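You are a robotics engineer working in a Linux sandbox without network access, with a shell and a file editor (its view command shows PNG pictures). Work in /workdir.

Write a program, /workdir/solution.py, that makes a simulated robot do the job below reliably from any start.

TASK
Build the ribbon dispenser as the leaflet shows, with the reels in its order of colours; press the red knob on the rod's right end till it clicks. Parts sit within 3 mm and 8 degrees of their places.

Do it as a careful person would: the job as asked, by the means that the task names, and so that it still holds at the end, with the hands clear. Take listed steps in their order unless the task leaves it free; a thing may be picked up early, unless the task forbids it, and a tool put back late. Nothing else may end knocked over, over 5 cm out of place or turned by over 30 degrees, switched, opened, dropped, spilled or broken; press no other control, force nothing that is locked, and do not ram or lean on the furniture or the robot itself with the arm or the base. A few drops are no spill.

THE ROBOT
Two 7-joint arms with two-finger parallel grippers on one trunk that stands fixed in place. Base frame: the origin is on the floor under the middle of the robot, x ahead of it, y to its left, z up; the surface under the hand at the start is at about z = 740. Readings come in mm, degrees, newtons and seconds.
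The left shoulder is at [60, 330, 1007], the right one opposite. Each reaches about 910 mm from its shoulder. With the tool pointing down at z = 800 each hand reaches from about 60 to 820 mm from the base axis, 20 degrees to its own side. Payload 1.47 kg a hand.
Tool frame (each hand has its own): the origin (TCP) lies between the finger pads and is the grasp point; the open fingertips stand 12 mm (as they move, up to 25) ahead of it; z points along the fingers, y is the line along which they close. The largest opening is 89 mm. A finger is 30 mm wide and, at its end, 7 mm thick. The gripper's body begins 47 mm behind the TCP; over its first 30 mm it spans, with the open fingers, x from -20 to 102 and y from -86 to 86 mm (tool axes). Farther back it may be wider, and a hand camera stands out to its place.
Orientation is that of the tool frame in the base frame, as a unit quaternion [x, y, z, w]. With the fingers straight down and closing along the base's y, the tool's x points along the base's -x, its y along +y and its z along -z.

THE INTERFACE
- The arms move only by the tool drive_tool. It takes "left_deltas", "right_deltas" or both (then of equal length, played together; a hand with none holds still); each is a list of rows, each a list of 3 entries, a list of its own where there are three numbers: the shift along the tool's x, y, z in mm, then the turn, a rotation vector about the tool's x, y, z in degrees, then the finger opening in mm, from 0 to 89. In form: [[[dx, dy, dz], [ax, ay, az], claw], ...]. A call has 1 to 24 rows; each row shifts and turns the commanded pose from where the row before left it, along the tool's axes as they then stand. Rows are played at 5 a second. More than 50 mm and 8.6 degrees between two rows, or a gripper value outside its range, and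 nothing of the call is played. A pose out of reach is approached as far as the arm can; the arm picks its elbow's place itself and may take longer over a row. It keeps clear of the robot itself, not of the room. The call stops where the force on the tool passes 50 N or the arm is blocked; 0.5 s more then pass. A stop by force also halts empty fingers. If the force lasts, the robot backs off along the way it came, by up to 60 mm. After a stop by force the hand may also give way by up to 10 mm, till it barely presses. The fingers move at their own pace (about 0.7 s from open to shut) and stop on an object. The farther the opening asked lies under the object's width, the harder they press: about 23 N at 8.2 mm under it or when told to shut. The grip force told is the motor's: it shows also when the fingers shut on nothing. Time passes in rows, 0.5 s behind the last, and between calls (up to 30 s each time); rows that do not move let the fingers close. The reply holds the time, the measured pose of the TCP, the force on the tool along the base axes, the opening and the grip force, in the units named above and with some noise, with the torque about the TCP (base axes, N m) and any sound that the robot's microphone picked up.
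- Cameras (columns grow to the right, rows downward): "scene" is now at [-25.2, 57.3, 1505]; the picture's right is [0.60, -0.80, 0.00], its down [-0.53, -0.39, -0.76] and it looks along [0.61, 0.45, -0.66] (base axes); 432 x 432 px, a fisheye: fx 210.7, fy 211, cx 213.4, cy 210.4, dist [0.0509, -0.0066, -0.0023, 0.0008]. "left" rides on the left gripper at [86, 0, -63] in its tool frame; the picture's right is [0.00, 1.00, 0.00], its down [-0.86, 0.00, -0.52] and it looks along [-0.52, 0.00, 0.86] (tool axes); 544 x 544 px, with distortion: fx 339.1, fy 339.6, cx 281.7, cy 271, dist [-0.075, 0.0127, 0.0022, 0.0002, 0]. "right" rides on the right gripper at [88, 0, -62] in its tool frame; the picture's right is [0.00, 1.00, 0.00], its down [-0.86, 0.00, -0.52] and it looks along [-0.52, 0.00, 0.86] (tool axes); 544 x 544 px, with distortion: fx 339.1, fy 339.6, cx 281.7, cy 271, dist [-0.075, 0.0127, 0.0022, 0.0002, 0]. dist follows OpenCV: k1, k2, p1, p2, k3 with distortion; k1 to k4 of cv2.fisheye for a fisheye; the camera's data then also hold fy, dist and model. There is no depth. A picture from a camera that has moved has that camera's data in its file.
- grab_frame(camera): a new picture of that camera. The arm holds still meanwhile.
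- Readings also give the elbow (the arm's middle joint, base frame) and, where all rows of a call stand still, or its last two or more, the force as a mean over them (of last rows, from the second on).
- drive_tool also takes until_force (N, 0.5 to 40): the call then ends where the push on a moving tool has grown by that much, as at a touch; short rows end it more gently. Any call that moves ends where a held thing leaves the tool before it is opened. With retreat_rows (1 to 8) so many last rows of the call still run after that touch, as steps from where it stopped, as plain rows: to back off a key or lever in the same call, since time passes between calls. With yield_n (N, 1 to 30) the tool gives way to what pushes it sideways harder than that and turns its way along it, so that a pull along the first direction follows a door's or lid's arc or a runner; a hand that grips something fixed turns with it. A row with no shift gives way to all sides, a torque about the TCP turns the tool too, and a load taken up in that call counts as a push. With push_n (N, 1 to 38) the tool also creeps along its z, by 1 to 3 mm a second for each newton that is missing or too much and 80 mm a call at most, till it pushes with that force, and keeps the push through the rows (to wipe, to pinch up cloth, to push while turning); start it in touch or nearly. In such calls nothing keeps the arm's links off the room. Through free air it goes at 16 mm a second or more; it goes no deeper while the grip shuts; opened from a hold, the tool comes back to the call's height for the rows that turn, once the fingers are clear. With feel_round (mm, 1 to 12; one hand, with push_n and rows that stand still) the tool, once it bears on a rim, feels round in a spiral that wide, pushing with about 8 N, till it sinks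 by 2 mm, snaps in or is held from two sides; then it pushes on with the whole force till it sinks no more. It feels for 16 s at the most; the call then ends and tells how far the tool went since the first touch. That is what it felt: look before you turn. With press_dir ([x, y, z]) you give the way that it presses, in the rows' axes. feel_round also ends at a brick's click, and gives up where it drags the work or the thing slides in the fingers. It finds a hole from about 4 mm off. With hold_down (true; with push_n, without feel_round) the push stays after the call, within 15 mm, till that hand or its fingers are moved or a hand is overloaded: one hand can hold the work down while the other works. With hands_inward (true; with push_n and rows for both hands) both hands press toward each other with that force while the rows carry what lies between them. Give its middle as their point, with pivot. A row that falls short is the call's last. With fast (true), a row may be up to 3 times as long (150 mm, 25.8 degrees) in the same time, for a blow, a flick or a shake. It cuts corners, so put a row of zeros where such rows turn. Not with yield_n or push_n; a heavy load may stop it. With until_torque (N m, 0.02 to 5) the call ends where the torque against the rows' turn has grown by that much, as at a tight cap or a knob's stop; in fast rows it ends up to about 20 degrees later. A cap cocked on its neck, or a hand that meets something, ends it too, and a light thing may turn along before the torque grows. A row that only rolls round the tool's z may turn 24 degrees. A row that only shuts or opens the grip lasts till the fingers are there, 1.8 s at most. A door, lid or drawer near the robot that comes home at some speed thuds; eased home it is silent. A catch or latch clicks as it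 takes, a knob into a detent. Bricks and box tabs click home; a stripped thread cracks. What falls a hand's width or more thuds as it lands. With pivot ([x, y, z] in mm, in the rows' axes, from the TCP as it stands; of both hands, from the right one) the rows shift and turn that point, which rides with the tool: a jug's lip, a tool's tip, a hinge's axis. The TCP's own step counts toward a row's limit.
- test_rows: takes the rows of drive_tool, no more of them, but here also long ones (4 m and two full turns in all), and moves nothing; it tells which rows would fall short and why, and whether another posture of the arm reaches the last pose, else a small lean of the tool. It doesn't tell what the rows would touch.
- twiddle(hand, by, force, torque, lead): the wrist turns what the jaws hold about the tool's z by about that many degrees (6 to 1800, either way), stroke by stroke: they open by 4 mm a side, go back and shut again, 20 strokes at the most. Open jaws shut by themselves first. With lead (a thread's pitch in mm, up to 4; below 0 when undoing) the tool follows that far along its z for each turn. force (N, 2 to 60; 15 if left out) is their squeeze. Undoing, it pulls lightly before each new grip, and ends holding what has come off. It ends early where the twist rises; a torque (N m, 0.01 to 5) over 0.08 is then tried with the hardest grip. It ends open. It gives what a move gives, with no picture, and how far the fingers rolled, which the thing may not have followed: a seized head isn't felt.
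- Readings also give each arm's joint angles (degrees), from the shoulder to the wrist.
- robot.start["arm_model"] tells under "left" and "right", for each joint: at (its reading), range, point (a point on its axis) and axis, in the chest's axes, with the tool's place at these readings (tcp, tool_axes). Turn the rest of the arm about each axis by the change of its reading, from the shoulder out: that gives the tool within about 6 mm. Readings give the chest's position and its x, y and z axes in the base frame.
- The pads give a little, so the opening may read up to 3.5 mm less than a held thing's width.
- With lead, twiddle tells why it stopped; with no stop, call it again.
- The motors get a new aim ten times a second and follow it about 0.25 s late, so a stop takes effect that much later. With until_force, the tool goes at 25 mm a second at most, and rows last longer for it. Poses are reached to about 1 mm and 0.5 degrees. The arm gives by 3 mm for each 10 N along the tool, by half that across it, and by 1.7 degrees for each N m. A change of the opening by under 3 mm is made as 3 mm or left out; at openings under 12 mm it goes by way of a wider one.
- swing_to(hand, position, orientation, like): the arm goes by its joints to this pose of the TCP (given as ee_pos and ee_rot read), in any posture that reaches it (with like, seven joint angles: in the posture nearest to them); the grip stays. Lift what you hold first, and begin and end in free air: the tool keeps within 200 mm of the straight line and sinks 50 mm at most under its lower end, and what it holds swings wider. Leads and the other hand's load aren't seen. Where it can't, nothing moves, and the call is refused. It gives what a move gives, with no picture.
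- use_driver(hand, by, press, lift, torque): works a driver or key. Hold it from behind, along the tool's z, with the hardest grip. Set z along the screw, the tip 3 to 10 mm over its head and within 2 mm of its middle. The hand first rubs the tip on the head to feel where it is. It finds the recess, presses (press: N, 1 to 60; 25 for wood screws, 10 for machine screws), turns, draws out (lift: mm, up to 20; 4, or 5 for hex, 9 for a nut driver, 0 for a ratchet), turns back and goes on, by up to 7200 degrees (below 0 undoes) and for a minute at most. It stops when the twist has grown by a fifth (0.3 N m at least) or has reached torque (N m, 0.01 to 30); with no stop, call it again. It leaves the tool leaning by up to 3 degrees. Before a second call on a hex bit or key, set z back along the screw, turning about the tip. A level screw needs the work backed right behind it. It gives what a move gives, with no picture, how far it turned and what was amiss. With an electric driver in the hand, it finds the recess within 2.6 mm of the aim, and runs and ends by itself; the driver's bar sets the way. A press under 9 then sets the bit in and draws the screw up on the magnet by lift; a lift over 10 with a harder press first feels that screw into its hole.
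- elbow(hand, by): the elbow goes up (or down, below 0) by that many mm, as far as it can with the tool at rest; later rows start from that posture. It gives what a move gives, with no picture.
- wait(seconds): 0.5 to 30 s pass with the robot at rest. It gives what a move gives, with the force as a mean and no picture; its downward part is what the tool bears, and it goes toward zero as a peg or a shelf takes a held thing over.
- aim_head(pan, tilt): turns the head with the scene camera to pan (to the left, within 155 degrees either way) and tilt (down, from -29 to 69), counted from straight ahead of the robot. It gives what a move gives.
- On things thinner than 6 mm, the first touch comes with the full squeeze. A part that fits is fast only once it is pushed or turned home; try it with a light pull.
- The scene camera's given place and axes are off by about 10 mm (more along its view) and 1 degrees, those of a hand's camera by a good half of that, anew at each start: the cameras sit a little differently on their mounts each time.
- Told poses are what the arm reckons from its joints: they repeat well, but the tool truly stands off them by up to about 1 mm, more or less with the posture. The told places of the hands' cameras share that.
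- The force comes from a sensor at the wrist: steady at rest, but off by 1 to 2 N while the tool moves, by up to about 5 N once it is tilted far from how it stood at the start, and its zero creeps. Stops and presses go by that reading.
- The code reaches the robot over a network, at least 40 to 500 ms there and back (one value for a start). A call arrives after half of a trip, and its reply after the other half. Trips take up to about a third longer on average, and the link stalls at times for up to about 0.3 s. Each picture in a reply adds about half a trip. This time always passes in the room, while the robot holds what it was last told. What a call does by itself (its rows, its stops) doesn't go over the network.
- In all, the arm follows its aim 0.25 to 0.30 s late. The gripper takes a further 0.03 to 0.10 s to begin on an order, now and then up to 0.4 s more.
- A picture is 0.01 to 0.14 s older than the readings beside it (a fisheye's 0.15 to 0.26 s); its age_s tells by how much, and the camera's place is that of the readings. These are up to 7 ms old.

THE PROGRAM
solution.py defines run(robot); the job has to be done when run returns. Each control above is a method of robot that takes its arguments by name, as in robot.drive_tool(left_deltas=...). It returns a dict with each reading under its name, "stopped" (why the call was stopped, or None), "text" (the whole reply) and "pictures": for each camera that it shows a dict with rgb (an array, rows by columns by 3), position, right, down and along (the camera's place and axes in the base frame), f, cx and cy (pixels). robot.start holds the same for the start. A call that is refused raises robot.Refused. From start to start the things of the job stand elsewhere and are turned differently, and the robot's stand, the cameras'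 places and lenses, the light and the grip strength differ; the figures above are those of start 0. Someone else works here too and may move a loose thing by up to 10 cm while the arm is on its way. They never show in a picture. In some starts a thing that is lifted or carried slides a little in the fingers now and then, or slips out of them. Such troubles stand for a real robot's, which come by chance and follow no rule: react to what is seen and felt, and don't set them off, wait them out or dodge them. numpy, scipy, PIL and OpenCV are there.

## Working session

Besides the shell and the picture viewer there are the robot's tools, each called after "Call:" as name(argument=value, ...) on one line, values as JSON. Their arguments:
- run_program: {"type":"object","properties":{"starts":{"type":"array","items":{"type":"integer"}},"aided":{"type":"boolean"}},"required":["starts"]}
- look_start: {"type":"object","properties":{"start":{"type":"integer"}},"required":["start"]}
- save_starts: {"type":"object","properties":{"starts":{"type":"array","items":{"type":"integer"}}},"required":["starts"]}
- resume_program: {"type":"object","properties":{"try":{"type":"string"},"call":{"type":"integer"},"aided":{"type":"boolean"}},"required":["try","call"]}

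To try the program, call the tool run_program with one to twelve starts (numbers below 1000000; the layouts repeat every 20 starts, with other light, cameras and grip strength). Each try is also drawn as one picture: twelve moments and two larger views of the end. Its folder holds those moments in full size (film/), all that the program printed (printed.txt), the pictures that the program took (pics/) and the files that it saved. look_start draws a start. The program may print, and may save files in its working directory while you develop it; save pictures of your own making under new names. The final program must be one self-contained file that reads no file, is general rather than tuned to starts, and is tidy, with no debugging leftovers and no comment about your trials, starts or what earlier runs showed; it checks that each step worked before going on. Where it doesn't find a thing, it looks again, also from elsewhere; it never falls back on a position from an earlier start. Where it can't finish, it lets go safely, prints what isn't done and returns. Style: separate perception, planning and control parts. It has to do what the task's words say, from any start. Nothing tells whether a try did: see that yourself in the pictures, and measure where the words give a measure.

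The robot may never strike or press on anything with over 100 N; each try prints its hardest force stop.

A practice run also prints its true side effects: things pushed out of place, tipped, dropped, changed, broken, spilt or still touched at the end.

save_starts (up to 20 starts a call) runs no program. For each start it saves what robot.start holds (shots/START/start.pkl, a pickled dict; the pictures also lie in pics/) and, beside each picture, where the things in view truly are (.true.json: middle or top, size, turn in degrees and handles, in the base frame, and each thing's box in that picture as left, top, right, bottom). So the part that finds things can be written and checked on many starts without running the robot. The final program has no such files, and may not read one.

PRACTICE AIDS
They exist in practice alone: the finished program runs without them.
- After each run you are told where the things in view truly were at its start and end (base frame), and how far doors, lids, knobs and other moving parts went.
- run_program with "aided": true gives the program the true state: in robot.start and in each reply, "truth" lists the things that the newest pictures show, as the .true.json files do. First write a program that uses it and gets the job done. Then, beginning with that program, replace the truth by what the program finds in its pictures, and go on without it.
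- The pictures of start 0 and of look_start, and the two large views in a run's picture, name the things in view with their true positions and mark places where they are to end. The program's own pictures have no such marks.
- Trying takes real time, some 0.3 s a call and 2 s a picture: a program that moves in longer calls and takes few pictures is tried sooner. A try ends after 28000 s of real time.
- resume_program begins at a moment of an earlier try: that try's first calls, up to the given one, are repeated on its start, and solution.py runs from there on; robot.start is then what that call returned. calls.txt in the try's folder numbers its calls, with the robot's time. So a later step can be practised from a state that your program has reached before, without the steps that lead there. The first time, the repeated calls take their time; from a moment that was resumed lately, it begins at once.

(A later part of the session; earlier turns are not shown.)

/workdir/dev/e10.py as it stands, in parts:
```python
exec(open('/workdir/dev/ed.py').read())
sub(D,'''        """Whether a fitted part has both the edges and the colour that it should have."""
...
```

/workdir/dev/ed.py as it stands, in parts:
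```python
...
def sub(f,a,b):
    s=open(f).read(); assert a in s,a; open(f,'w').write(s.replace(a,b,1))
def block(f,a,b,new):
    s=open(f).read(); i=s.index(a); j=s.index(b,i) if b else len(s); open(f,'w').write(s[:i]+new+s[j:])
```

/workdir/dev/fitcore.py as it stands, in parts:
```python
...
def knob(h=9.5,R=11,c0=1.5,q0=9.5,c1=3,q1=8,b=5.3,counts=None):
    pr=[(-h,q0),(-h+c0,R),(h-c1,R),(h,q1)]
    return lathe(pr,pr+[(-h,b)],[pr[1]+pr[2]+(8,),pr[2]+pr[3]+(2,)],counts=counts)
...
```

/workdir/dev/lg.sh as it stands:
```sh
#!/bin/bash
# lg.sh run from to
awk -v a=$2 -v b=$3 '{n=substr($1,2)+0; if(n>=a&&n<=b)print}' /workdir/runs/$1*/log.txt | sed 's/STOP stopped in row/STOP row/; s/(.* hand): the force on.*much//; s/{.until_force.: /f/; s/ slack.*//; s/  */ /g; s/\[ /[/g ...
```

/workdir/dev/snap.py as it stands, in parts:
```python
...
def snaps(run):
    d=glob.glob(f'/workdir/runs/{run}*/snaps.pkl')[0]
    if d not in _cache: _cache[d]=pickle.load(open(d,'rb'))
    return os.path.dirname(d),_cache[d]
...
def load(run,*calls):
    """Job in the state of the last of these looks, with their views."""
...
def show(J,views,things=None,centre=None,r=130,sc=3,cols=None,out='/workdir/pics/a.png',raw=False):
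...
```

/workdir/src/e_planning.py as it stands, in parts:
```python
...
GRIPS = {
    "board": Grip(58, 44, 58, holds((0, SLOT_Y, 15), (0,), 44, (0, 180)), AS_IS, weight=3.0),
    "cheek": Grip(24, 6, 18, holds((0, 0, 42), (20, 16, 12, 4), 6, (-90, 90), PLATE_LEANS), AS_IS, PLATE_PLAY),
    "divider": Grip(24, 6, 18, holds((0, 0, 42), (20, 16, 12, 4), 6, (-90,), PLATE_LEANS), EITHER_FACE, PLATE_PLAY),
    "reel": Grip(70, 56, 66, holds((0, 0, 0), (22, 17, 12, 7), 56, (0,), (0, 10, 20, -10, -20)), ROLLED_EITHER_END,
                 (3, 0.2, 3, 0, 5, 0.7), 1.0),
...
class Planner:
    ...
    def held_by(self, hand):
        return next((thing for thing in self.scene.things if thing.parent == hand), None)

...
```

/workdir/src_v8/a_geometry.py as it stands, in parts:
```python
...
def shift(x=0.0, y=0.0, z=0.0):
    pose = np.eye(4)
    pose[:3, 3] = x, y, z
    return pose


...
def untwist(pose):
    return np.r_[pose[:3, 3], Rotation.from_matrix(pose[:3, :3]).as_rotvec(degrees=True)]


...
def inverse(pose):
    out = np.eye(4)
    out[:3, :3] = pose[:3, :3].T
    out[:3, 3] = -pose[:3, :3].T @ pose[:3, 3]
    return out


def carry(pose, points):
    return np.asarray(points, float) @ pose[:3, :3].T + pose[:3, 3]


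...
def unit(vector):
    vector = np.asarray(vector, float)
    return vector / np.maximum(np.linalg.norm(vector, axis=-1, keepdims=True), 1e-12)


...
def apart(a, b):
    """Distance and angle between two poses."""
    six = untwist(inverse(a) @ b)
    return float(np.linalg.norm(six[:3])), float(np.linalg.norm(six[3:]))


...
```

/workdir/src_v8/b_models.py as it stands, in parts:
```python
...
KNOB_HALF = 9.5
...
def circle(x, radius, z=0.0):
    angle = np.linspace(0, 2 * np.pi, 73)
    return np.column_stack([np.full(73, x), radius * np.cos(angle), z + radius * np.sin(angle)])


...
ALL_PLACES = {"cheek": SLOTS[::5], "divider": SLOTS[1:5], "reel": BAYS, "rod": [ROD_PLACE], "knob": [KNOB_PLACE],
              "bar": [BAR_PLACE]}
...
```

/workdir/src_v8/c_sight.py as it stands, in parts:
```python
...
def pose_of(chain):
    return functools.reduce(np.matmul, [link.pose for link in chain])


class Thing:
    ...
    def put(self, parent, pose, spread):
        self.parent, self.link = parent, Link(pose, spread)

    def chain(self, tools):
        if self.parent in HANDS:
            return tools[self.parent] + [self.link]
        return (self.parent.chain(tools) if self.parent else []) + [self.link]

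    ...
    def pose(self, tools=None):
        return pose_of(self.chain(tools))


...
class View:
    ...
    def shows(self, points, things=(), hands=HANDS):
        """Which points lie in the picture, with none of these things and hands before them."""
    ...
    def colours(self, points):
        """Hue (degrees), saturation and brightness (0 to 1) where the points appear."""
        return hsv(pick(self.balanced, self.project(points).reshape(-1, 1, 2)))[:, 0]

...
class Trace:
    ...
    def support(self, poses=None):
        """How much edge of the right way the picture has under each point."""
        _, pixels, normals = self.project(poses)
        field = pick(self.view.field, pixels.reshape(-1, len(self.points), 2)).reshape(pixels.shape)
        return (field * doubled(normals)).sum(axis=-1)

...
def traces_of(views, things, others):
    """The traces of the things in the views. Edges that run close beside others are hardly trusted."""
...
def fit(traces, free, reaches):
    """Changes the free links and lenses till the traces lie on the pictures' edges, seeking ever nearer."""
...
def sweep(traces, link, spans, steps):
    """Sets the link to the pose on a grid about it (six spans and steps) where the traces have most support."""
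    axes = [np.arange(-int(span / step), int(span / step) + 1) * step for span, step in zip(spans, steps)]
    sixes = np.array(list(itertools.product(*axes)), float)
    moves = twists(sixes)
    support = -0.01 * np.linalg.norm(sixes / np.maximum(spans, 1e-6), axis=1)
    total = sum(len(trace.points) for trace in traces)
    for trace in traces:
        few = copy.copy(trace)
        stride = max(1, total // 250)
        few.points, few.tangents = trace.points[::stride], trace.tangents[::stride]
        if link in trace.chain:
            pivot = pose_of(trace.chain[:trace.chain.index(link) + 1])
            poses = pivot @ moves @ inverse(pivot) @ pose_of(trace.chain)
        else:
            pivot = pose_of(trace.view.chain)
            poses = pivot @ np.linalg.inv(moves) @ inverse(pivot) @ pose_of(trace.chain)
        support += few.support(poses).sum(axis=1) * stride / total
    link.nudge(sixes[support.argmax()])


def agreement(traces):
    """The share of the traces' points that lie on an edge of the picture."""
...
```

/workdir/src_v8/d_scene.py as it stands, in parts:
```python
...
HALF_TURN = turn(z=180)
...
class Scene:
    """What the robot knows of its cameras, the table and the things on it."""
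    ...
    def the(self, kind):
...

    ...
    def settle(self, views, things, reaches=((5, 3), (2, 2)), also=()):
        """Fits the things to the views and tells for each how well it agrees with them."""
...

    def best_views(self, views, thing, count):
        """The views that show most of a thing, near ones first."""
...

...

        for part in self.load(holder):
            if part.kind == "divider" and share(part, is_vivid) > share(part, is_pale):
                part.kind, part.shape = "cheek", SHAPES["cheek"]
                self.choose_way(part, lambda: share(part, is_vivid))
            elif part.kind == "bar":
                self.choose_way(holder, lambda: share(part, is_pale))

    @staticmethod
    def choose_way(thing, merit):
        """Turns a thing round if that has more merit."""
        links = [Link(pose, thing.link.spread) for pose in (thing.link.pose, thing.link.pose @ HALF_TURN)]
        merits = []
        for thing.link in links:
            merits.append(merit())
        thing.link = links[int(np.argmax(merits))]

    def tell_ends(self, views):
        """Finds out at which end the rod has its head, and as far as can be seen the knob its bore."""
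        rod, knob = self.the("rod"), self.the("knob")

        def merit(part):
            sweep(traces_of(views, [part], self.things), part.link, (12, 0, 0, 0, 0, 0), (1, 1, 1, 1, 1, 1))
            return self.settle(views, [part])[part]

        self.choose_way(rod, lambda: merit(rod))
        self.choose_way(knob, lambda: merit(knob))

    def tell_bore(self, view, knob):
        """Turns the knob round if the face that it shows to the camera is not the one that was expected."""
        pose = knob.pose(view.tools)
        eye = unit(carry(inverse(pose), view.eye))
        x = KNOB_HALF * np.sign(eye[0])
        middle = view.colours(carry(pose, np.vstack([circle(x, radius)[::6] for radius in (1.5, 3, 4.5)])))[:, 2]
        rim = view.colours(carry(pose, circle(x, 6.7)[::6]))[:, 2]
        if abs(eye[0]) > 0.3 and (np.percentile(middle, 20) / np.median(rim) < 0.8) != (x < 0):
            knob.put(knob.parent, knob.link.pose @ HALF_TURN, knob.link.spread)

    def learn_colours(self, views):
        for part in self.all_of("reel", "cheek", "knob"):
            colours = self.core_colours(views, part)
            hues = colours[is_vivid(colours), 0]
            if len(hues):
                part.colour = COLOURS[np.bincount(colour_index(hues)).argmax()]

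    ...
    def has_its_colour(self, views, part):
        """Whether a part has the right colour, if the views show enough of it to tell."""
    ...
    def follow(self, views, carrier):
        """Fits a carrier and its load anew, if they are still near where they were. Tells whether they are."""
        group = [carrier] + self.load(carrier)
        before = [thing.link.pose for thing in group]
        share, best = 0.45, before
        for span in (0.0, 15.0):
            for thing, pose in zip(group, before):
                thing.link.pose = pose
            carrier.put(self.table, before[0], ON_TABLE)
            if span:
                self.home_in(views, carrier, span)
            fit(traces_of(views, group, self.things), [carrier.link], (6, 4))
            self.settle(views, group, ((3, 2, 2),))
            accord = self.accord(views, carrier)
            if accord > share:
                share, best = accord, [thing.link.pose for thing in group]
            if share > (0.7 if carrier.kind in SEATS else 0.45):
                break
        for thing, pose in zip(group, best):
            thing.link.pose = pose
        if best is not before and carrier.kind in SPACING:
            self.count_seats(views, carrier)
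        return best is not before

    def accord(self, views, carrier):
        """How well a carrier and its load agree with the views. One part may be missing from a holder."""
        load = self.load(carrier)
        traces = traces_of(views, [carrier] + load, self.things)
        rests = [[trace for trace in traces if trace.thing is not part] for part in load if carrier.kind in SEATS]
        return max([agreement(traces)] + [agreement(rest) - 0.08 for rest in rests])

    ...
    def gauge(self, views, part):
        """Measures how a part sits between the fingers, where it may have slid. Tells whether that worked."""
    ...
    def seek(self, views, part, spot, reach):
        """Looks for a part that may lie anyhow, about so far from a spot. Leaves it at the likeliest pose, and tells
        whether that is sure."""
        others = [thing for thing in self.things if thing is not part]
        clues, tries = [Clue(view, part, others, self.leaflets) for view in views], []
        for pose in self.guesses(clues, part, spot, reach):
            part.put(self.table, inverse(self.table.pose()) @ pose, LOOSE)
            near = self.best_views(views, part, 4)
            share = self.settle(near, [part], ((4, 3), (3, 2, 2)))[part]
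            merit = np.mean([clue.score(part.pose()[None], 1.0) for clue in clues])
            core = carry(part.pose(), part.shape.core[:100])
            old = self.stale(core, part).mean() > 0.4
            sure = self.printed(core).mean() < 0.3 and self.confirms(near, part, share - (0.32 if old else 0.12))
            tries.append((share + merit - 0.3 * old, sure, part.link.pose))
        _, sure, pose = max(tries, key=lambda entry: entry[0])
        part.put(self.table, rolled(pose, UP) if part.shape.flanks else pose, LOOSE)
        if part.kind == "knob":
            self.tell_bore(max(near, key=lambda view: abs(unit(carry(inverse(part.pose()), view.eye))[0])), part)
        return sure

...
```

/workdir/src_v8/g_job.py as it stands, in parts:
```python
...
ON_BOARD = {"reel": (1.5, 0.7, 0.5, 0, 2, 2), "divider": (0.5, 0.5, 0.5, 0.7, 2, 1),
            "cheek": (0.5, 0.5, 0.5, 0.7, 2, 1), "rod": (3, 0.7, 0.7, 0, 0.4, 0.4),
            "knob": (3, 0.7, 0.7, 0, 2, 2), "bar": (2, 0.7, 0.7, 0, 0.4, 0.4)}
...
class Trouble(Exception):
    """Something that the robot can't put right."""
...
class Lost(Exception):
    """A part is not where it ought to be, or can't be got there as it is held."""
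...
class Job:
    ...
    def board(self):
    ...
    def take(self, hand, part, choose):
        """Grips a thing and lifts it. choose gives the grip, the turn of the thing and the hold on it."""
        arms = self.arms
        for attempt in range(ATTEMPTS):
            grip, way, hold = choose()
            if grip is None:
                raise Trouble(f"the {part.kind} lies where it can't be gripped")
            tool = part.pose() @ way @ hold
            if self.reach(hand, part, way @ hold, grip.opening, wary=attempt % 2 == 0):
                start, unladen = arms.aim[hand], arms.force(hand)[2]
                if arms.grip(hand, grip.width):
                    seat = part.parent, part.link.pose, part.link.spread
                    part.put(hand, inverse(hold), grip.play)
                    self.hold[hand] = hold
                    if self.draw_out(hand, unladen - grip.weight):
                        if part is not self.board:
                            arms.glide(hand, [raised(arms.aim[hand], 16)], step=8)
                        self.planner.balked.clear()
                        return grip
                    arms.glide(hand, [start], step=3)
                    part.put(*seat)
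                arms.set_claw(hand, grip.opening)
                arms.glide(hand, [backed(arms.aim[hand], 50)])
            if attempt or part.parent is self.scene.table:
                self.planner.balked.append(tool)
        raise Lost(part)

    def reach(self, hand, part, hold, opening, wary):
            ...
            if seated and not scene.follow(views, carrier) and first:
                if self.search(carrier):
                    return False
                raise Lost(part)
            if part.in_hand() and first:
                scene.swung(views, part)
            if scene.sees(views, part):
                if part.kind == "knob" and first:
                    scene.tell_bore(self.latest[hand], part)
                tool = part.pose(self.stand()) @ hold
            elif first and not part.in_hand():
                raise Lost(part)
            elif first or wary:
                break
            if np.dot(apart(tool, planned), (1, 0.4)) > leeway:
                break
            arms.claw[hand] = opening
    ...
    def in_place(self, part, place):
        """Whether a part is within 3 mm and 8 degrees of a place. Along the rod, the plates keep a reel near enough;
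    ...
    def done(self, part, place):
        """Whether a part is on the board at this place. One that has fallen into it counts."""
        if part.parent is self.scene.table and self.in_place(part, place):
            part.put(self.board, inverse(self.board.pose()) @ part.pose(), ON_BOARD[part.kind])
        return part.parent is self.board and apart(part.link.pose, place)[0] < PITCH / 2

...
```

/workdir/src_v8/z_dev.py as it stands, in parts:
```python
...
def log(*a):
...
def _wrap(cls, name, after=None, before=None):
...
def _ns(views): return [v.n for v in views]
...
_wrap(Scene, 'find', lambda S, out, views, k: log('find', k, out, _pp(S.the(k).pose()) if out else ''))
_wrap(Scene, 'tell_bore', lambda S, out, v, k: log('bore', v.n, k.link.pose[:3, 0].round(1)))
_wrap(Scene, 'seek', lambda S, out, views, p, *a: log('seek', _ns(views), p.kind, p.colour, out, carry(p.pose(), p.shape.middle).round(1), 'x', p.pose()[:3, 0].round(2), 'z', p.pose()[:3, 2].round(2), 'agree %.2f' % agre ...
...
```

```bash
cd /workdir && cat > dev/t21.py <<'E'
exec(open('/workdir/dev/snap.py').read())
run='030_start119'
d,D=snaps(run)
for s in D['snaps']:
    if s['call'] in (330,351,354,357,378,382,385,410,418,441,444,452,466):
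        print(s['call'],[(t['name'].split()[-1][:3],[int(x) for x in np.round(t['centre'])]) for t in s['truth'] if 'mailer' not in t['name'] and abs(t['centre'][0]-540)<25 and t['centre'][1]<200 and t['centre'][1]>0])
J,vs=load(run,440,441); S=J.scene; v=vs[0]
group=[J.board]+S.load(J.board)
p=J.board.link.pose.copy()
for dx in np.arange(-7,5,1.0):
    J.board.link.pose=p@shift(dx)
    row=[]
    for w in vs:
        tr=traces_of([w],[t for t in group if t.kind!='reel'],S.things)
        row.append('%.2f/%.2f'%(agreement(tr),np.mean(np.concatenate([t.support() for t in tr]))))
    print(dx,J.board.pose()[:3,3].round(1),row)
E
OMP_NUM_THREADS=1 python3 dev/t21.py
```

```text
330 [('boa', [535, 93, 750]), ('che', [530, 15, 771]), ('div', [546, 140, 771]), ('div', [546, 108, 771]), ('div', [546, 77, 771]), ('div', [545, 46, 771]), ('che', [531, 171, 771])]
351 [('boa', [535, 93, 750]), ('che', [530, 15, 771]), ('div', [546, 140, 771]), ('div', [546, 108, 771]), ('div', [546, 77, 771]), ('div', [545, 46, 771]), ('che', [531, 171, 771]), ('ree', [540, 157, 825])]
354 [('boa', [535, 93, 750]), ('che', [530, 16, 771]), ('div', [546, 140, 771]), ('div', [546, 109, 771]), ('div', [546, 78, 771]), ('div', [545, 47, 771]), ('che', [531, 172, 771]), ('ree', [546, 157, 784])]
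357 [('boa', [535, 93, 750]), ('che', [530, 16, 771]), ('div', [546, 140, 771]), ('div', [546, 109, 771]), ('div', [546, 78, 771]), ('div', [545, 47, 771]), ('che', [531, 172, 771]), ('ree', [546, 157, 784])]
378 [('boa', [535, 93, 750]), ('che', [530, 16, 771]), ('div', [546, 140, 771]), ('div', [546, 109, 771]), ('div', [546, 78, 771]), ('div', [545, 47, 771]), ('che', [531, 172, 771]), ('ree', [546, 157, 784]), ('ree', [544, 127, 837])]
382 [('boa', [535, 93, 750]), ('che', [530, 16, 771]), ('div', [546, 140, 771]), ('div', [546, 109, 771]), ('div', [546, 78, 771]), ('div', [545, 47, 771]), ('che', [531, 172, 771]), ('ree', [546, 157, 784]), ('ree', [544, 125, 785])]
385 [('boa', [535, 93, 750]), ('che', [530, 16, 771]), ('div', [546, 140, 771]), ('div', [546, 109, 771]), ('div', [546, 78, 771]), ('div', [545, 47, 771]), ('che', [531, 172, 771]), ('ree', [546, 157, 784]), ('ree', [546, 125, 784])]
410 [('boa', [535, 93, 750]), ('che', [530, 16, 771]), ('div', [546, 140, 771]), ('div', [546, 109, 771]), ('div', [546, 78, 771]), ('div', [545, 47, 771]), ('che', [531, 171, 771]), ('ree', [546, 154, 784]), ('ree', [546, 125, 784])]
418 [('boa', [535, 93, 750]), ('che', [530, 16, 771]), ('div', [546, 140, 771]), ('div', [546, 109, 771]), ('div', [546, 78, 771]), ('div', [545, 47, 771]), ('che', [531, 171, 771]), ('ree', [546, 154, 784]), ('ree', [546, 125, 784])]
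441 [('boa', [535, 93, 750]), ('che', [530, 16, 771]), ('div', [546, 140, 771]), ('div', [546, 109, 771]), ('div', [546, 78, 771]), ('div', [545, 47, 771]), ('che', [531, 171, 771]), ('ree', [546, 154, 784]), ('ree', [546, 125, 784]), ('ree', [545, 94, 835])]
444 [('boa', [535, 93, 750]), ('che', [530, 16, 771]), ('div', [546, 140, 771]), ('div', [546, 109, 771]), ('div', [546, 78, 771]), ('div', [545, 47, 771]), ('che', [531, 171, 771]), ('ree', [546, 154, 784]), ('ree', [546, 125, 784]), ('ree', [546, 93, 784])]
452 [('boa', [535, 93, 750]), ('che', [530, 16, 771]), ('div', [546, 140, 771]), ('div', [546, 109, 771]), ('div', [546, 78, 771]), ('div', [545, 47, 771]), ('che', [531, 171, 771]), ('ree', [546, 154, 784]), ('ree', [546, 125, 784]), ('ree', [544, 96, 835])]
466 [('boa', [535, 93, 750]), ('che', [530, 16, 771]), ('div', [546, 140, 771]), ('div', [546, 109, 771]), ('div', [546, 78, 771]), ('div', [545, 47, 771]), ('che', [531, 171, 771]), ('ree', [546, 154, 784]), ('ree', [546, 125, 784]), ('ree', [545, 98, 835])]
-7.0 [533.4  99.4 740. ] ['0.19/0.33', '0.16/0.32']
-6.0 [533.4  98.4 740. ] ['0.20/0.46', '0.14/0.40']
-5.0 [533.4  97.4 740. ] ['0.31/0.56', '0.12/0.37']
-4.0 [533.4  96.4 740. ] ['0.55/0.57', '0.15/0.30']
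-3.0 [533.4  95.4 740. ] ['0.31/0.51', '0.20/0.31']
-2.0 [533.4  94.4 740. ] ['0.21/0.38', '0.18/0.33']
-1.0 [533.4  93.4 740. ] ['0.18/0.22', '0.20/0.42']
0.0 [533.4  92.4 740. ] ['0.21/0.15', '0.28/0.61']
1.0 [533.4  91.4 740. ] ['0.27/0.16', '0.20/0.57']
2.0 [533.4  90.4 740. ] ['0.29/0.19', '0.19/0.38']
3.0 [533.4  89.4 740. ] ['0.17/0.18', '0.21/0.32']
4.0 [533.4  88.4 740. ] ['0.16/0.13', '0.16/0.28']
```

```bash
cd /workdir && dev/lg.sh 030_start118 674 717 | grep -vE "^\[[0-9]+ [0-9]+\] (r|l) [0-9]+ p.*w 88" ; cat > dev/t21.py <<'E'
exec(open('/workdir/dev/snap.py').read())
J,vs=load('030_start118',701,704,706,709,713)
k=J.scene.the('knob')
show(J,vs,[k],centre=k.pose()[:3,3],r=50,sc=4,raw=True,cols=4)
E
OMP_NUM_THREADS=1 python3 dev/t21.py
```

```text
[674 1386] follow [663, 674] board True [527.1 -0.6 740.2] yaw -87.3 moved [0.1 -0.51 -0.2 ] agree 0.77
[674 1386] follow [666, 663] plate holder True [481.7 -170.7 740.2] yaw 9.0 moved [-0.43 -0.82 -0.26] agree 0.84
[674 1386] bore 666 [0. 0.1 -1. ]
[674 1386] seek [663, 666, 671, 674] knob red True [488.6 -125.3 750.4] x [0.01 0.07 -1. ] z [0.14 0.99 0.07] agree 0.55 truth [488. -126. 749.]
[674 1386] == fetch knob real 2840 cpu 325
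[674 1386] grasp left knob rescue cost 17.9 tilt 1 w 22 36 hold [-28. 2. 7. -12. -86. 11.]
[674 1386] grasp left knob rescue cost 17.9 tilt 1 w 22 36 hold [-28. 2. 7. -12. -86. 11.]
[678 1419] sees [678] knob True [-0.22 -0.36 -0.35 0.01 1.93 0.29] agree 0.68
[678 1419] bore 678 [-0. 0. -1.]
[679 1423] l 7 f4.0} p [488. -118.4 790.8] e [0.1 0.3 -0.2 -0.3 -0. -0.2] F [-0.8 1.4 1.3] w 35.7 
[680 1423] sees [680] knob True [-0.11 -0.09 -0.43 -0.02 2.61 0.87] agree 0.58
[681 1425] l 2 f4.0} p [487.8 -119.2 781.8] e [-0.2 -0.5 0.6 -0. 0. -0.1] F [-0.5 1.1 1.3] w 35.7 
[682 1425] sees [682] knob True [0.19 -0.36 -0.95 0.01 3.99 -0.22] agree 0.68
[683 1426] l 2 f10} p [488.2 -118.3 777.5] e [0.4 0.3 -0.1 -0.2 -0. -0. ] F [-0.6 1.2 1.2] w 35.7 
[684 1427] l 2 f10} p [487.8 -118.1 777.5] e [-0. 0.5 -0.1 0.3 -0.2 -0. ] F [-0.9 1.2 1.1] w 35.7 
[685 1428] l 2 f10} p [488. -118.5 777.8] e [0.2 0.1 0.2 0.2 0. -0. ] F [-0.7 1.2 1.2] w 35.7 
[686 1430] l 2 f4.0} p [487.9 -118.3 777.7] e [0.1 0.3 0.1 -0.3 0.5 -0.1] F [-0.7 1.1 1.1] w 35.7 
[687 1431] l 3 p [488. -118.3 777.8] e [0.1 0.1 0.1 -0.1 0.1 -0. ] F [-0.51 1.09 1.11] w 21.9 
[688 1434] l 10 p [487.9 -119.6 785. ] e [-0.1 -1.3 -0.8 -0. 0. -0. ] F [-0.78 1.07 0.91] w 21.9 
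[689 1437] l 10 p [488. -119. 799.5] e [0.1 0.2 0.3 -0. 0. -0. ] F [-0.67 1.17 1.08] w 21.9 
[690 1438] l 3 p [487.7 -119. 815.2] e [-0.3 0.1 -0.2 0. 0. -0.1] F [-0.8 1.1 0.9] w 21.9 
[690 1438] == hand_on knob real 2895 cpu 342
[690 1438] == recover knob real 2895 cpu 342
[690 1438] == set_down real 2895 cpu 342
[694 1456] l 26 p [344.3 286.7 813.1] e [2.5 0.4 1.7 0.4 -0.2 0.2] F [-0.89 0.84 1.04] w 21.9 
[695 1459] l 17 f3} p [344.6 287.3 777. ] e [1.1 0.7 26.8 0.1 -0.1 0.1] F [-0.8 0.7 1.1] w 21.9 STOP row 11 (left hand): the force on the tool changed by as muc
[696 1461] l 3 p [344.6 288.1 777.2] e [0.3 1. 0.2 0. -0. 0. ] F [-0.82 0.82 1.11] w 33.6 
[697 1463] l 6 p [348. 255.2 815.1] e [-0.4 -0.1 0.1 0. -0. 0. ] F [-0.8 1.1 1. ] w 33.6 
[709 1480] bore 706 [0.1 -0.7 0.7]
[709 1480] seek [701, 704, 706, 709] knob red True [342.3 302.1 752. ] x [0.1 -0.71 0.69] z [-0.1 0.69 0.72] agree 0.57 truth [342. 302. 752.]
[709 1480] == fetch knob real 2956 cpu 359
[709 1480] grasp right knob direct cost 21.9 tilt 5 w 22 29 hold [20. -0. 6. 69. -0. 166.]
[709 1480] grasp right knob direct cost 21.9 tilt 5 w 22 29 hold [20. -0. 6. 69. -0. 166.]
[713 1498] sees [713] knob True [0.33 -0.1 0.12 -0.09 0.32 -0.17] agree 0.60
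[713 1498] bore 713 [-0.1 0.7 -0.7]
[714 1499] == leave real 2976 cpu 360
[717 1507] end real 2985 cpu 360
```

View /workdir/pics/a.png

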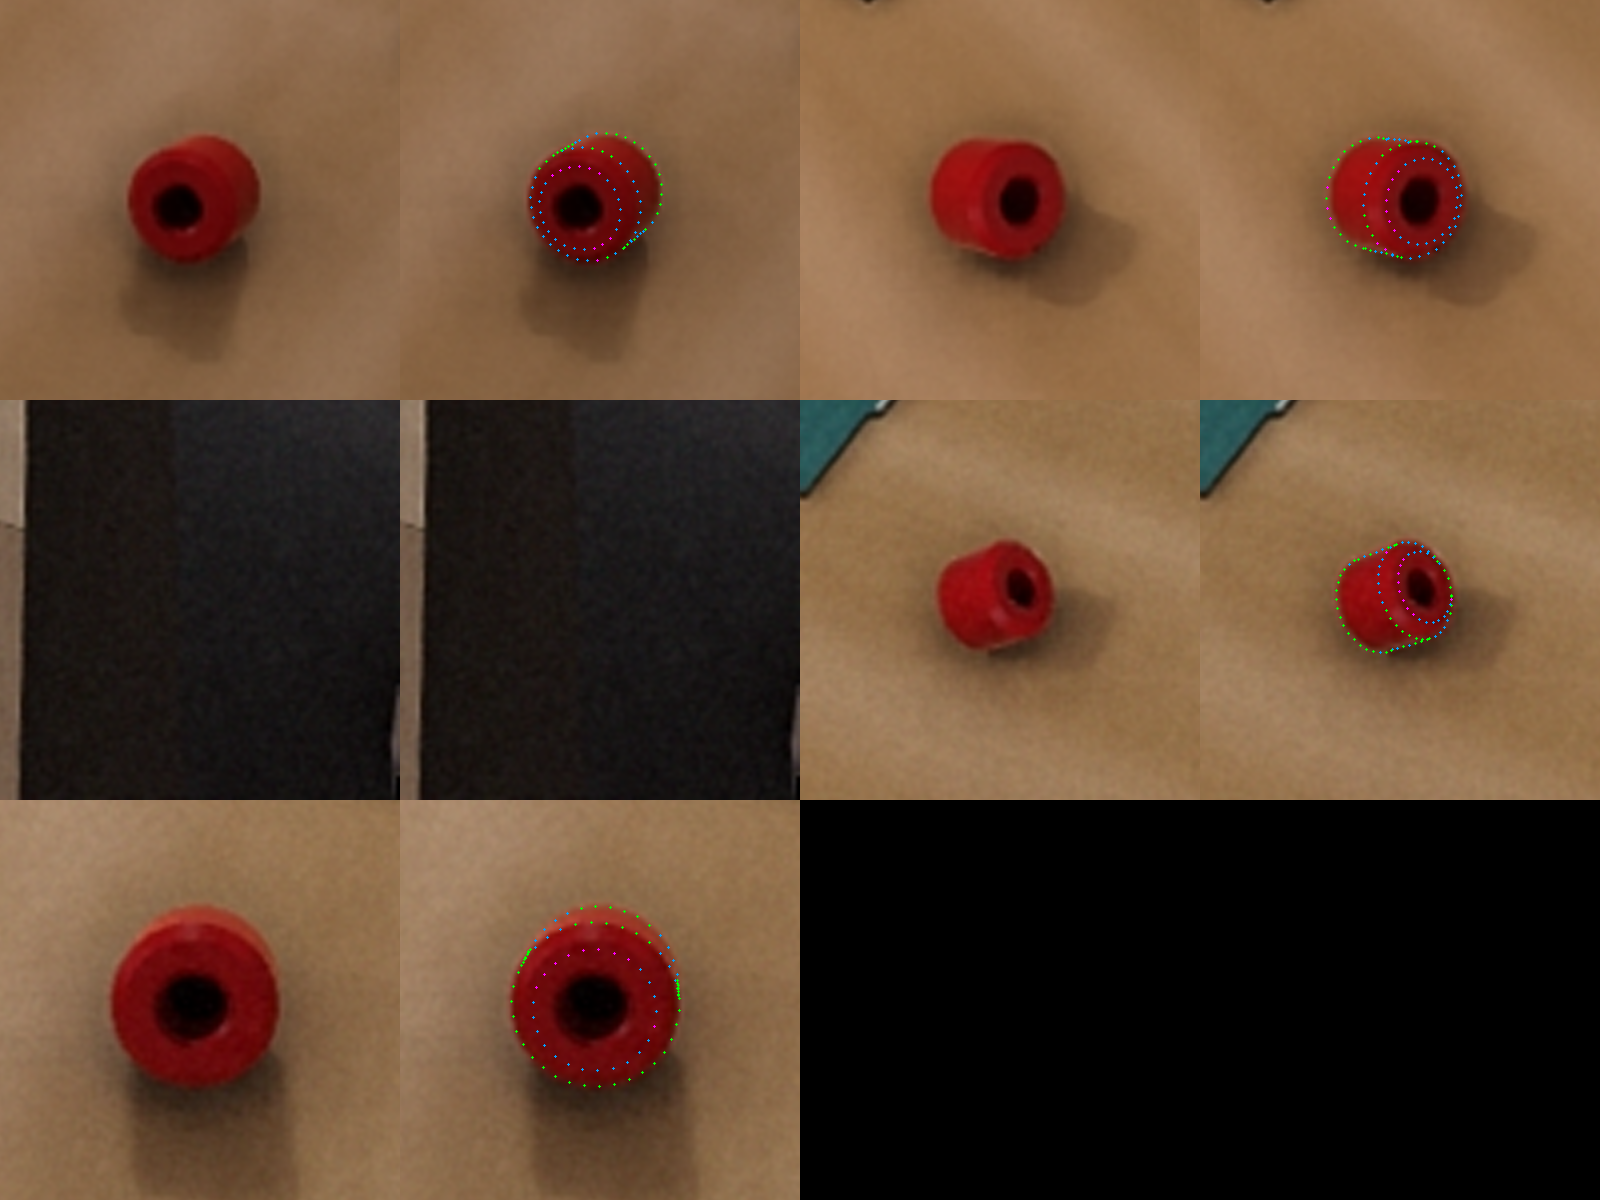

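```bash
cd /workdir && cat > dev/t21.py <<'E'
exec(open('/workdir/dev/snap.py').read())
J,vs=load('030_start113',666,670)
S=J.scene
print(S.follow(vs,J.board))
for p in S.load(J.board):
    place=min(ALL_PLACES[p.kind],key=lambda place: apart(place,p.link.pose)[0])
    print(p.kind,p.colour,J.in_place(p,place),S.has_its_colour(vs,p),(p.link.pose[:3,3]-place[:3,3]).round(1),p.link.pose[:3,0].round(2), (p.link.mean[:3,3]-place[:3,3]).round(1),p.link.mean[:3,0].round(2))
show(J,vs,centre=J.board.pose()[:3,3]+[0,0,30],r=170,sc=2,raw=True,cols=2)
E
OMP_NUM_THREADS=1 python3 dev/t21.py; grep -E "DROP|seek|shove " runs/030_start113/log.txt | cut -c1-170
```

```text
True
reel orange True True [ 1.2  0.7 -0.1] [-1.   -0.    0.01] [0. 0. 0.] [-1.  0.  0.]
reel blue True True [-0.3  0.1  0.3] [-1.   -0.    0.01] [0. 0. 0.] [-1.  0.  0.]
reel green False True [-5.1 -0.5  1.8] [ 0.99  0.05 -0.13] [-4.2 -0.5  1.4] [ 0.99  0.04 -0.13]
reel red True True [2.  0.5 0.2] [-1. -0.  0.] [0. 0. 0.] [-1.  0.  0.]
reel yellow True True [ 0.2  0.7 -0.1] [-1.    0.   -0.01] [0. 0. 0.] [-1.  0.  0.]
divider None True True [0.1 0.2 0. ] [ 1.    0.   -0.01] [0. 0. 0.] [1. 0. 0.]
cheek teal True True [-0.   0.2  0.1] [ 1.   -0.   -0.01] [0. 0. 0.] [1. 0. 0.]
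divider None True True [-0.1  0.3 -0. ] [ 1.   -0.   -0.01] [0. 0. 0.] [1. 0. 0.]
divider None True True [ 0.1  0.2 -0. ] [ 1.    0.   -0.01] [0. 0. 0.] [1. 0. 0.]
cheek teal True True [-0.   0.3  0. ] [ 1.   -0.    0.01] [0. 0. 0.] [1. 0. 0.]
divider None True True [0.  0.3 0. ] [ 1.    0.   -0.01] [0. 0. 0.] [1. 0. 0.]
rod None True True [ 0.  -0.1 -0. ] [1. 0. 0.] [-1.  0.  0.] [1. 0. 0.]
knob red True True [ 0.5 -0.  -0.1] [ 1.    0.01 -0.01] [0. 0. 0.] [1. 0. 0.]
bar None True True [-1.4  0.2 -0. ] [1. 0. 0.] [0. 0. 0.] [1. 0. 0.]
[84 139] DROP cheek
[175 284] DROP divider
[192 322] seek [182, 185, 189, 192] divider None True [494.  -99.1 742.8] x [-0.  0.  1.] z [-0.96 -0.28 -0.  ] agree 0.80 truth [494. -99. 743.]
[192 322] == shove divider real 865 cpu 70
[192 322] shove left from [ 548. -109.  766.] by [-92.  34.   0.] heading -110
[215 400] seek [204, 208, 212, 215] divider None True [421.8 -60.7 742.9] x [0.01 0.01 1.  ] z [-0.94  0.34  0.  ] agree 0.66 truth [422. -61. 743.]
[273 508] DROP divider
[309 576] DROP reel
[325 610] seek [314, 317, 321, 325] reel red True [447.2 234.3 778.6] x [-0.99 -0.16 -0.03] z [-0.03 -0.01  1.  ] agree 0.71 truth [447. 234. 778.]
[366 706] DROP reel
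[383 737] seek [371, 374, 380, 383] reel orange True [285.7 214.3 778.5] x [0.99 0.11 0.01] z [-0.01 -0.    1.  ] agree 0.73 truth [286. 214. 778.]
[452 880] DROP reel
[467 912] seek [457, 460, 464, 467] reel green True [514.6  20.7 785.5] x [ 0.07 -0.99 -0.13] z [ 0.01 -0.13  0.99] agree 0.40 truth [515.  18. 784.]
[569 1115] DROP knob
[587 1158] seek [576, 579, 584, 587] knob red True [535.2 -90.9 750.8] x [ 0.16 -0.99  0.01] z [-0.    0.01  1.  ] agree 0.59 truth [535. -91. 751.]
```

View /workdir/pics/a.png

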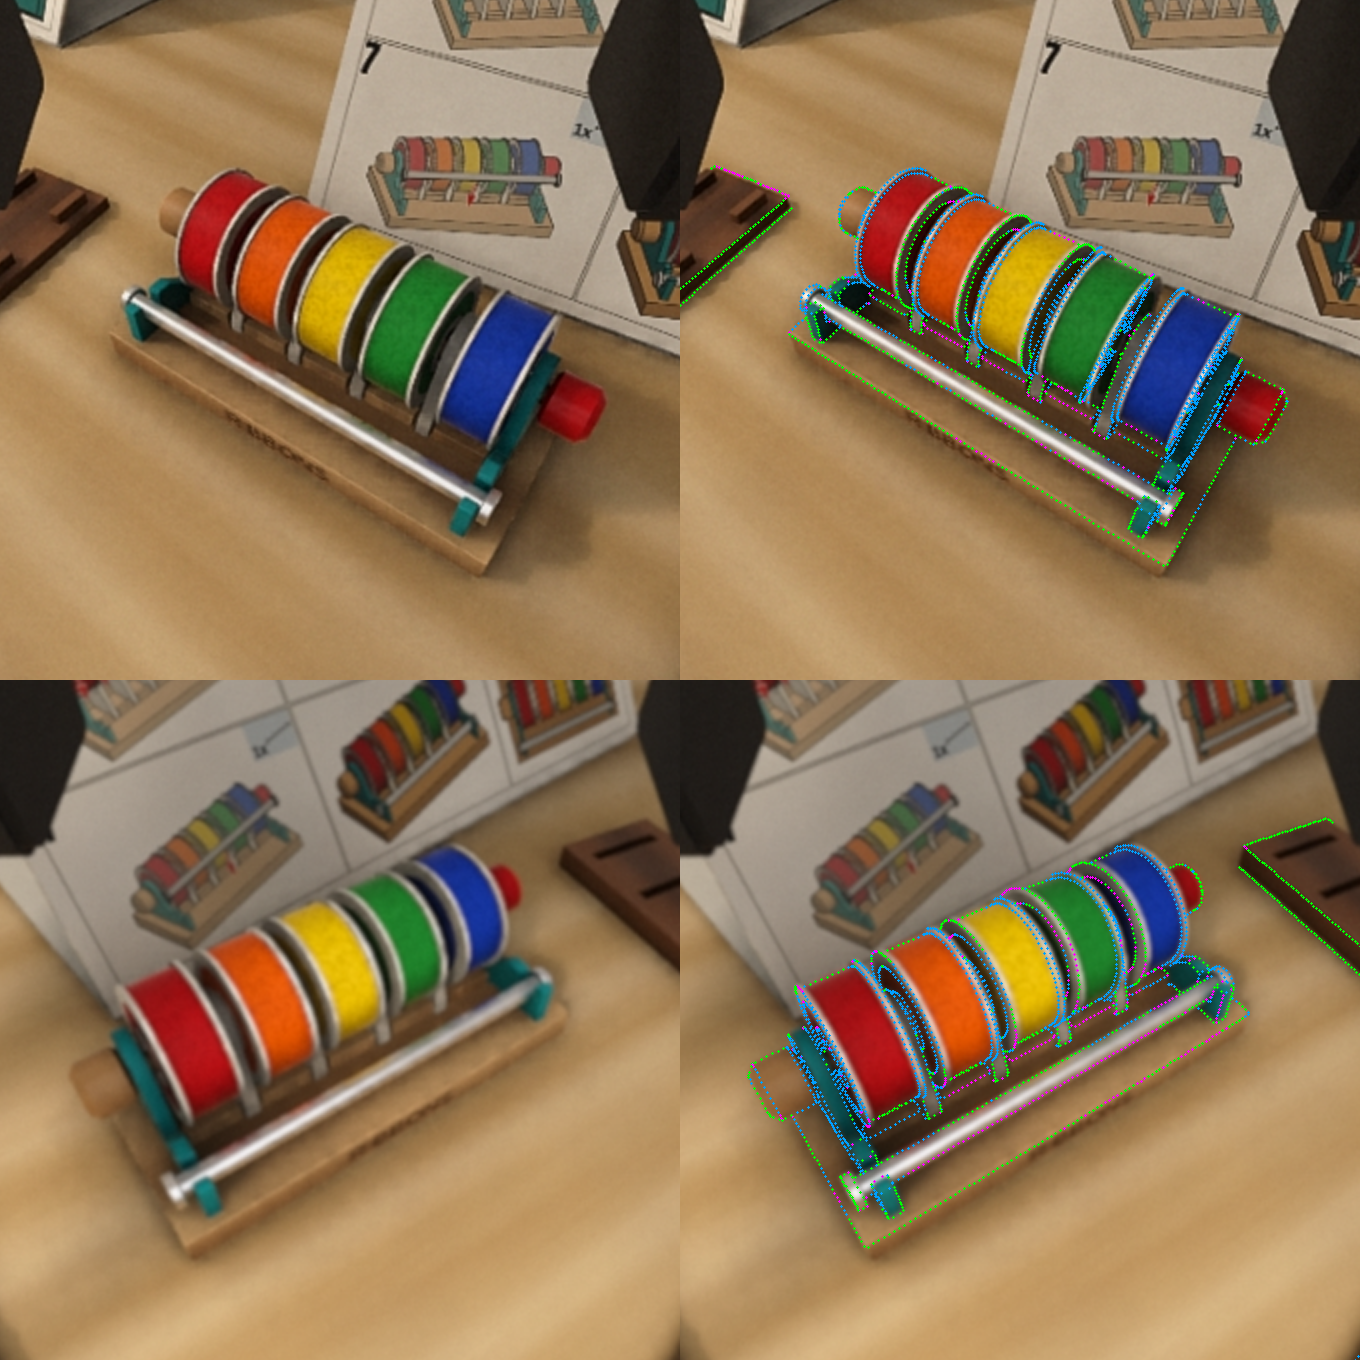

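```bash
cd /workdir && sed -n 303,322p src/d_scene.py; python3 - <<'E'
exec(open('/workdir/dev/ed.py').read())
sub(C,'''        if link in trace.chain:
            pivot = pose_of(trace.chain[:trace.chain.index(link) + 1])
            poses = pivot @ moves @ inverse(pivot) @ pose_of(trace.chain)
        else:
            pivot = pose_of(trace.view.chain)
            poses = pivot @ np.linalg.inv(moves) @ inverse(pivot) @ pose_of(trace.chain)
        support += few.support(poses).sum(axis=1) * stride / total
''','''        chain, seeming = (trace.chain, moves) if link in trace.chain else (trace.view.chain, np.linalg.inv(moves))
        pivot = pose_of(chain[:chain.index(link) + 1])
        support += few.support(pivot @ seeming @ inverse(pivot) @ pose_of(trace.chain)).sum(axis=1) * stride / total
''')
sub(D,'''            fit(traces_of(views, group, self.things), [carrier.link], (6, 4))
            self.settle(views, group, ((3, 2, 2),))
''','''            fit(traces_of(views, group, self.things), [carrier.link], (6, 4))
            if len(views) > 1:
                self.reconcile(views, [thing for thing in group if thing.kind != "reel"])
            self.settle(views, group, ((3, 2, 2),))
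''')
sub(D,'''    def accord(self, views, carrier):
''','''    def reconcile(self, views, things):
        """An arm may stand some mm off its reading. Shifts each view that then agrees far better with the things."""
        for view in views:
            traces, slack = traces_of([view], things, self.things), view.tools[view.hand][1]
            before = slack.pose, slack.mean
            fit(traces, [slack], (3, 2))
            needed = max(agreement(traces) + 0.12, 0.45)
            if traces and needed < 0.7:
                sweep(traces, slack, (5, 5, 5, 0, 0, 0), (1, 1, 1, 1, 1, 1))
                slack.mean = slack.pose
                fit(traces, [slack], (3, 2))
            if agreement(traces) < needed:
                slack.pose, slack.mean = before

    def accord(self, views, carrier):
''')
block(D,'    def tell_bore(','    def learn_colours','''    @staticmethod
    def tell_bore(views, knob):
        """Turns the knob round if the face that it shows best to a camera is not the one that was expected."""
        pose = knob.pose(views[0].tools)

        def facing(view):
            return unit(carry(inverse(pose), view.eye))[0] * (view.shows(carry(pose, knob.shape.core)).mean() > 0.8)

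        view = max(views, key=lambda view: abs(facing(view)))
        if abs(facing(view)) > 0.3:
            x = KNOB_HALF * np.sign(facing(view))
            middle = view.colours(carry(pose, np.vstack([circle(x, radius)[::6] for radius in (1.5, 3, 4.5)])))[:, 2]
            rim = view.colours(carry(pose, circle(x, 6.7)[::6]))[:, 2]
            if (np.percentile(middle, 20) < 0.8 * np.median(rim)) != (x < 0):
                knob.put(knob.parent, knob.link.pose @ HALF_TURN, knob.link.spread)

''')
sub(D,'''            self.tell_bore(max(near, key=lambda view: abs(unit(carry(inverse(part.pose()), view.eye))[0])), part)
''','''            self.tell_bore(self.best_views(views, part, 4), part)
''')
sub(G,"scene.tell_bore(self.latest[hand], part)","scene.tell_bore([self.latest[hand]], part)")
sub(G,'''            if grip is None:
                raise Trouble(f"the {part.kind} lies where it can't be gripped")
''','''            if grip is None:
                raise Lost(part) if attempt else Trouble(f"the {part.kind} lies where it can't be gripped")
''')
sub(G,'''            part.put(self.board, inverse(self.board.pose()) @ part.pose(), ON_BOARD[part.kind])
''','''            seen = inverse(self.board.pose()) @ part.pose()
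            nearest = min(place @ GRIPS[part.kind].ways, key=lambda pose: apart(pose, seen)[1])
            part.put(self.board, nearest, ON_BOARD[part.kind])
''')
sub(Z,"_wrap(Scene, 'tell_bore', lambda S, out, v, k: log('bore', v.n, k.link.pose[:3, 0].round(1)))","""_tb = Scene.tell_bore
def _tell(v, k): _tb(v, k); log('bore', _ns(v), k.link.pose[:3, 0].round(1))
Scene.tell_bore = staticmethod(_tell)
_wrap(Scene, 'reconcile', lambda S, out, views, t: [log('RECONCILED', v.n, untwist(v.tools[v.hand][1].mean).round(1)) for v in views if v.tools[v.hand][1].mean[:3, 3].any()])""")
E
cat dev/lib.py | head -20; cat > dev/t23.py <<'E'
exec(open('/workdir/dev/snap.py').read())
import re,sys
rec=Scene.reconcile
for run in sys.argv[1:]:
    L=open(f'/workdir/runs/{run}/log.txt').read()
    gs=[(int(a),int(b),k) for a,b,k in re.findall(r'gauge \[(\d+), (\d+)\] (\w+) True',L)]
    if '119' in run: gs=gs[8:16]+gs[-8:]
    n=0
    for a,b,k in gs:
        res=[]
        for on in (1,0):
            Scene.reconcile=rec if on else (lambda *a:None)
            J,vs=load(run,a,b); S=J.scene; hand=vs[1].hand; part=J.planner.held_by(hand)
            ok=S.follow(vs,J.board); ok2=S.gauge(vs,part); S.settle(vs,[J.board,part]+S.load(J.board),((2,2),))
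            fired=[(v.hand[0],untwist(v.tools[v.hand][1].mean)[:3].round(1).tolist()) for v in vs if v.tools[v.hand][1].mean[:3,3].any()]
            rel=(inverse(J.board.pose())@part.pose(vs[0].tools))@np.r_[part.shape.middle,1]
            res.append((ok,ok2,rel[:3].round(1),[round(agreement(traces_of([v],[J.board]+S.load(J.board),S.things)),2) for v in vs],fired))
            if not fired: break
        if len(res)>1:
            T=J.truth; bt=[t for t in T if t['name']=='dispenser board']; pc=carry(part.pose(vs[0].tools),part.shape.middle)
            pt=min(T,key=lambda t:np.linalg.norm(np.array(t['centre'])-pc))
            tr=(J.board.pose()[:3,:3].T@(np.array(pt['centre'])-bt[0]['centre'])+[0,0,10.5]).round(1) if bt else None
            print(run[-3:],a,k,'new',*res[0],'old',*res[1][:4],'true',tr,flush=True)
        else: n+=1
    print(run[-3:],'unchanged',n,flush=True)
E
export OMP_NUM_THREADS=1; (timeout 550 python3 dev/t23.py 030_start119 030_start112 030_start113 030_start118 > /tmp/a.txt 2>&1 &  timeout 550 python3 dev/t23.py 029_start108 029_start109 029_start100 029_start102 029_start106 > /tmp/b.txt 2>&1; wait); cat /tmp/b.txt /tmp/a.txt
```

```text
    def home_in(self, views, carrier, span=9.0):
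        """Brings a roughly known carrier and its load on to the edges. Tells the agreement."""
        shares = []
        group = [carrier] + self.load(carrier)
        sweep(traces_of(views, group, self.things), carrier.link, (span, span, 0, 0, 0, 4), (1.5, 1.5, 1, 1, 1, 1))
        for view in views:
            start = carrier.link.pose
            traces = traces_of([view], group, self.things)
            fit(traces, [carrier.link], (6, 4, 3, 2))
            shares.append((agreement(traces), carrier.link.pose))
            carrier.link.pose = start
        share, carrier.link.pose = max(shares, key=lambda entry: entry[0])
        return share

    def tell_parts(self, views, holder):
        """Finds out by their colours which kind of part each seat holds, and where the cheeks' arms are."""
        def share(part, test):
            return test(self.core_colours(views, part)).sum()

import sys,pickle,glob,time,os
for _f in sorted(glob.glob('/workdir/src/[a-y]_*.py')): exec(compile(open(_f).read(),_f,'exec'))
from PIL import Image
np.set_printoptions(precision=2,suppress=True,linewidth=200)
def toolpose(r,h):
    T=shift(*r[h+'_ee_pos']); T[:3,:3]=Rotation.from_quat(r[h+'_ee_rot']).as_matrix(); return T
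def draw(v,traces,sc=2,rot=True):
    im=cv2.resize(v.rgb,None,fx=sc,fy=sc,interpolation=cv2.INTER_CUBIC)
    for t in traces:
        if t.view is v and len(t.points)>2:
            off,w=t.measure(2.5); _,uv,_=t.project()
            for p,o,c in zip(uv,off,w):
                cv2.circle(im,tuple(np.round((p+.5)*sc-.5).astype(int).tolist()),1 if sc>1.5 else 0,(0,255,0) if abs(o)<.8 and c>.3 else (255,0,255) if c>.3 else (0,160,255),-1)
    return np.ascontiguousarray(im[::-1,::-1]) if rot else im
def tile(ims,cols,out='/workdir/pics/a.png'):
    h=max(i.shape[0] for i in ims); w=max(i.shape[1] for i in ims); W=np.zeros((h*((len(ims)+cols-1)//cols),w*cols,3),np.uint8)
    for k,i in enumerate(ims): W[k//cols*h:k//cols*h+i.shape[0],k%cols*w:k%cols*w+i.shape[1]]=i
    Image.fromarray(W).save(out)
def truth_of(s):
    T={}
108 51 cheek new True True [77.2 -5.6 77.4] [np.float64(0.88), np.float64(0.94)] [('l', [-2.8, 0.3, 1.5])] old True True [77.3 -5.7 77.4] [np.float64(0.84), np.float64(0.94)] true [76.9 -5.4 77.5]
108 107 divider new True True [-49.7  10.3  78.5] [np.float64(0.73), np.float64(0.81)] [('r', [0.0, -1.9, -0.6])] old True True [-47.7  10.8  76.9] [np.float64(0.75), np.float64(0.41)] true [-50.3   9.9  78.5]
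108 136 divider new True True [-17.8   9.9  79.3] [np.float64(0.73), np.float64(0.77)] [('r', [-0.6, -1.9, -0.5])] old True True [-15.8  10.2  77.7] [np.float64(0.73), np.float64(0.38)] true [-17.8   9.2  78.5]
108 273 reel new True True [ 3.  10.9 95. ] [np.float64(0.65), np.float64(0.81)] [('l', [-2.0, 0.1, -0.2])] old True True [ 0.9 10.9 95.1] [np.float64(0.63), np.float64(0.4)] true [ 2.3 10.5 95.5]
108 303 reel new True True [33.2 11.  94.6] [np.float64(0.62), np.float64(0.61)] [('l', [-1.8, -0.0, -0.7])] old True True [31.2 11.  94.4] [np.float64(0.61), np.float64(0.53)] true [32.6 11.5 94.5]
108 414 knob new True True [141.3  11.3  54.3] [np.float64(0.67), np.float64(0.62)] [('l', [-2.6, -0.8, 1.1])] old True True [140.1  11.4  53.2] [np.float64(0.46), np.float64(0.61)] true [141.1  11.1  54.5]
108 unchanged 8
109 unchanged 14
100 unchanged 14
102 unchanged 14
106 unchanged 14
119 440 reel new True True [-1.2 11.3 95.3] [np.float64(0.61), np.float64(0.79)] [('r', [0.5, -4.4, -1.8])] old True True [-1.1 11.3 95.3] [np.float64(0.32), np.float64(0.8)] true [-1.  10.  95.5]
119 451 reel new True True [-3.2 10.1 94.9] [np.float64(0.58), np.float64(0.75)] [('l', [-4.4, 0.0, 0.2])] old True True [ 1.8 10.1 94.8] [np.float64(0.57), np.float64(0.42)] true [-3.   9.  95.5]
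119 465 reel new True True [-4.8 10.7 95.1] [np.float64(0.57), np.float64(0.79)] [('l', [-4.5, -0.1, -0.3])] old True True [ 0.6 10.6 95.1] [np.float64(0.57), np.float64(0.42)] true [-5.  10.  95.5]
119 479 reel new True True [-5.1 10.8 94.8] [np.float64(0.58), np.float64(0.81)] [('l', [-4.4, -0.0, 0.2])] old True True [-0.2 10.9 94.7] [np.float64(0.58), np.float64(0.42)] true [-5.1 10.  95.5]
119 493 reel new True True [-5.2 10.9 95.3] [np.float64(0.57), np.float64(0.79)] [('l', [-4.3, 0.0, 0.3])] old True True [-0.4 10.8 95.3] [np.float64(0.56), np.float64(0.43)] true [-5.  10.  95.5]
119 540 reel new True True [-3.9 11.1 94.7] [np.float64(0.58), np.float64(0.78)] [('l', [-4.2, -0.0, 0.2])] old True True [ 0.8 11.  94.6] [np.float64(0.58), np.float64(0.41)] true [-4.  11.  95.5]
119 555 reel new True True [-5.1 10.3 95.8] [np.float64(0.59), np.float64(0.79)] [('l', [-4.4, -0.1, -0.8])] old True True [ 0.2 10.3 95.7] [np.float64(0.58), np.float64(0.43)] true [-5.  10.  96.5]
119 569 reel new True True [-4.6 10.8 95.7] [np.float64(0.59), np.float64(0.77)] [('l', [-4.5, -0.0, -0.8])] old True True [ 0.9 10.9 95.5] [np.float64(0.58), np.float64(0.46)] true [-5.  10.  95.5]
119 1362 rod new True True [-193.2   13.7   42. ] [np.float64(0.63), 0.0] [('r', [0.1, 2.4, -1.2])] old True True [-190.8   12.7   45.6] [np.float64(0.64), 0.0] true [-190.    14.1   44.5]
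119 1481 knob new True True [140.1  15.   51.8] [np.float64(0.66), np.float64(0.58)] [('l', [4.1, 2.1, 0.1]), ('r', [-1.1, -2.0, -0.1])] old True True [137.2  14.9  53.8] [np.float64(0.6), np.float64(0.39)] true [141.7  14.8  52.5]
119 unchanged 6
112 240 reel new True True [-30.9   9.9  94.2] [np.float64(0.75), np.float64(0.77)] [('l', [-0.1, -0.2, 0.4])] old True True [-30.9   9.8  94.3] [np.float64(0.74), np.float64(0.78)] true [-30.7   9.8  94.5]
112 347 reel new True True [61.8  9.3 93.7] [np.float64(0.74), np.float64(0.74)] [('l', [-0.9, 1.2, 1.8])] old True True [61.9 10.  93.9] [np.float64(0.73), np.float64(0.44)] true [61.7  8.9 93.5]
112 unchanged 10
113 unchanged 15
118 unchanged 12
```

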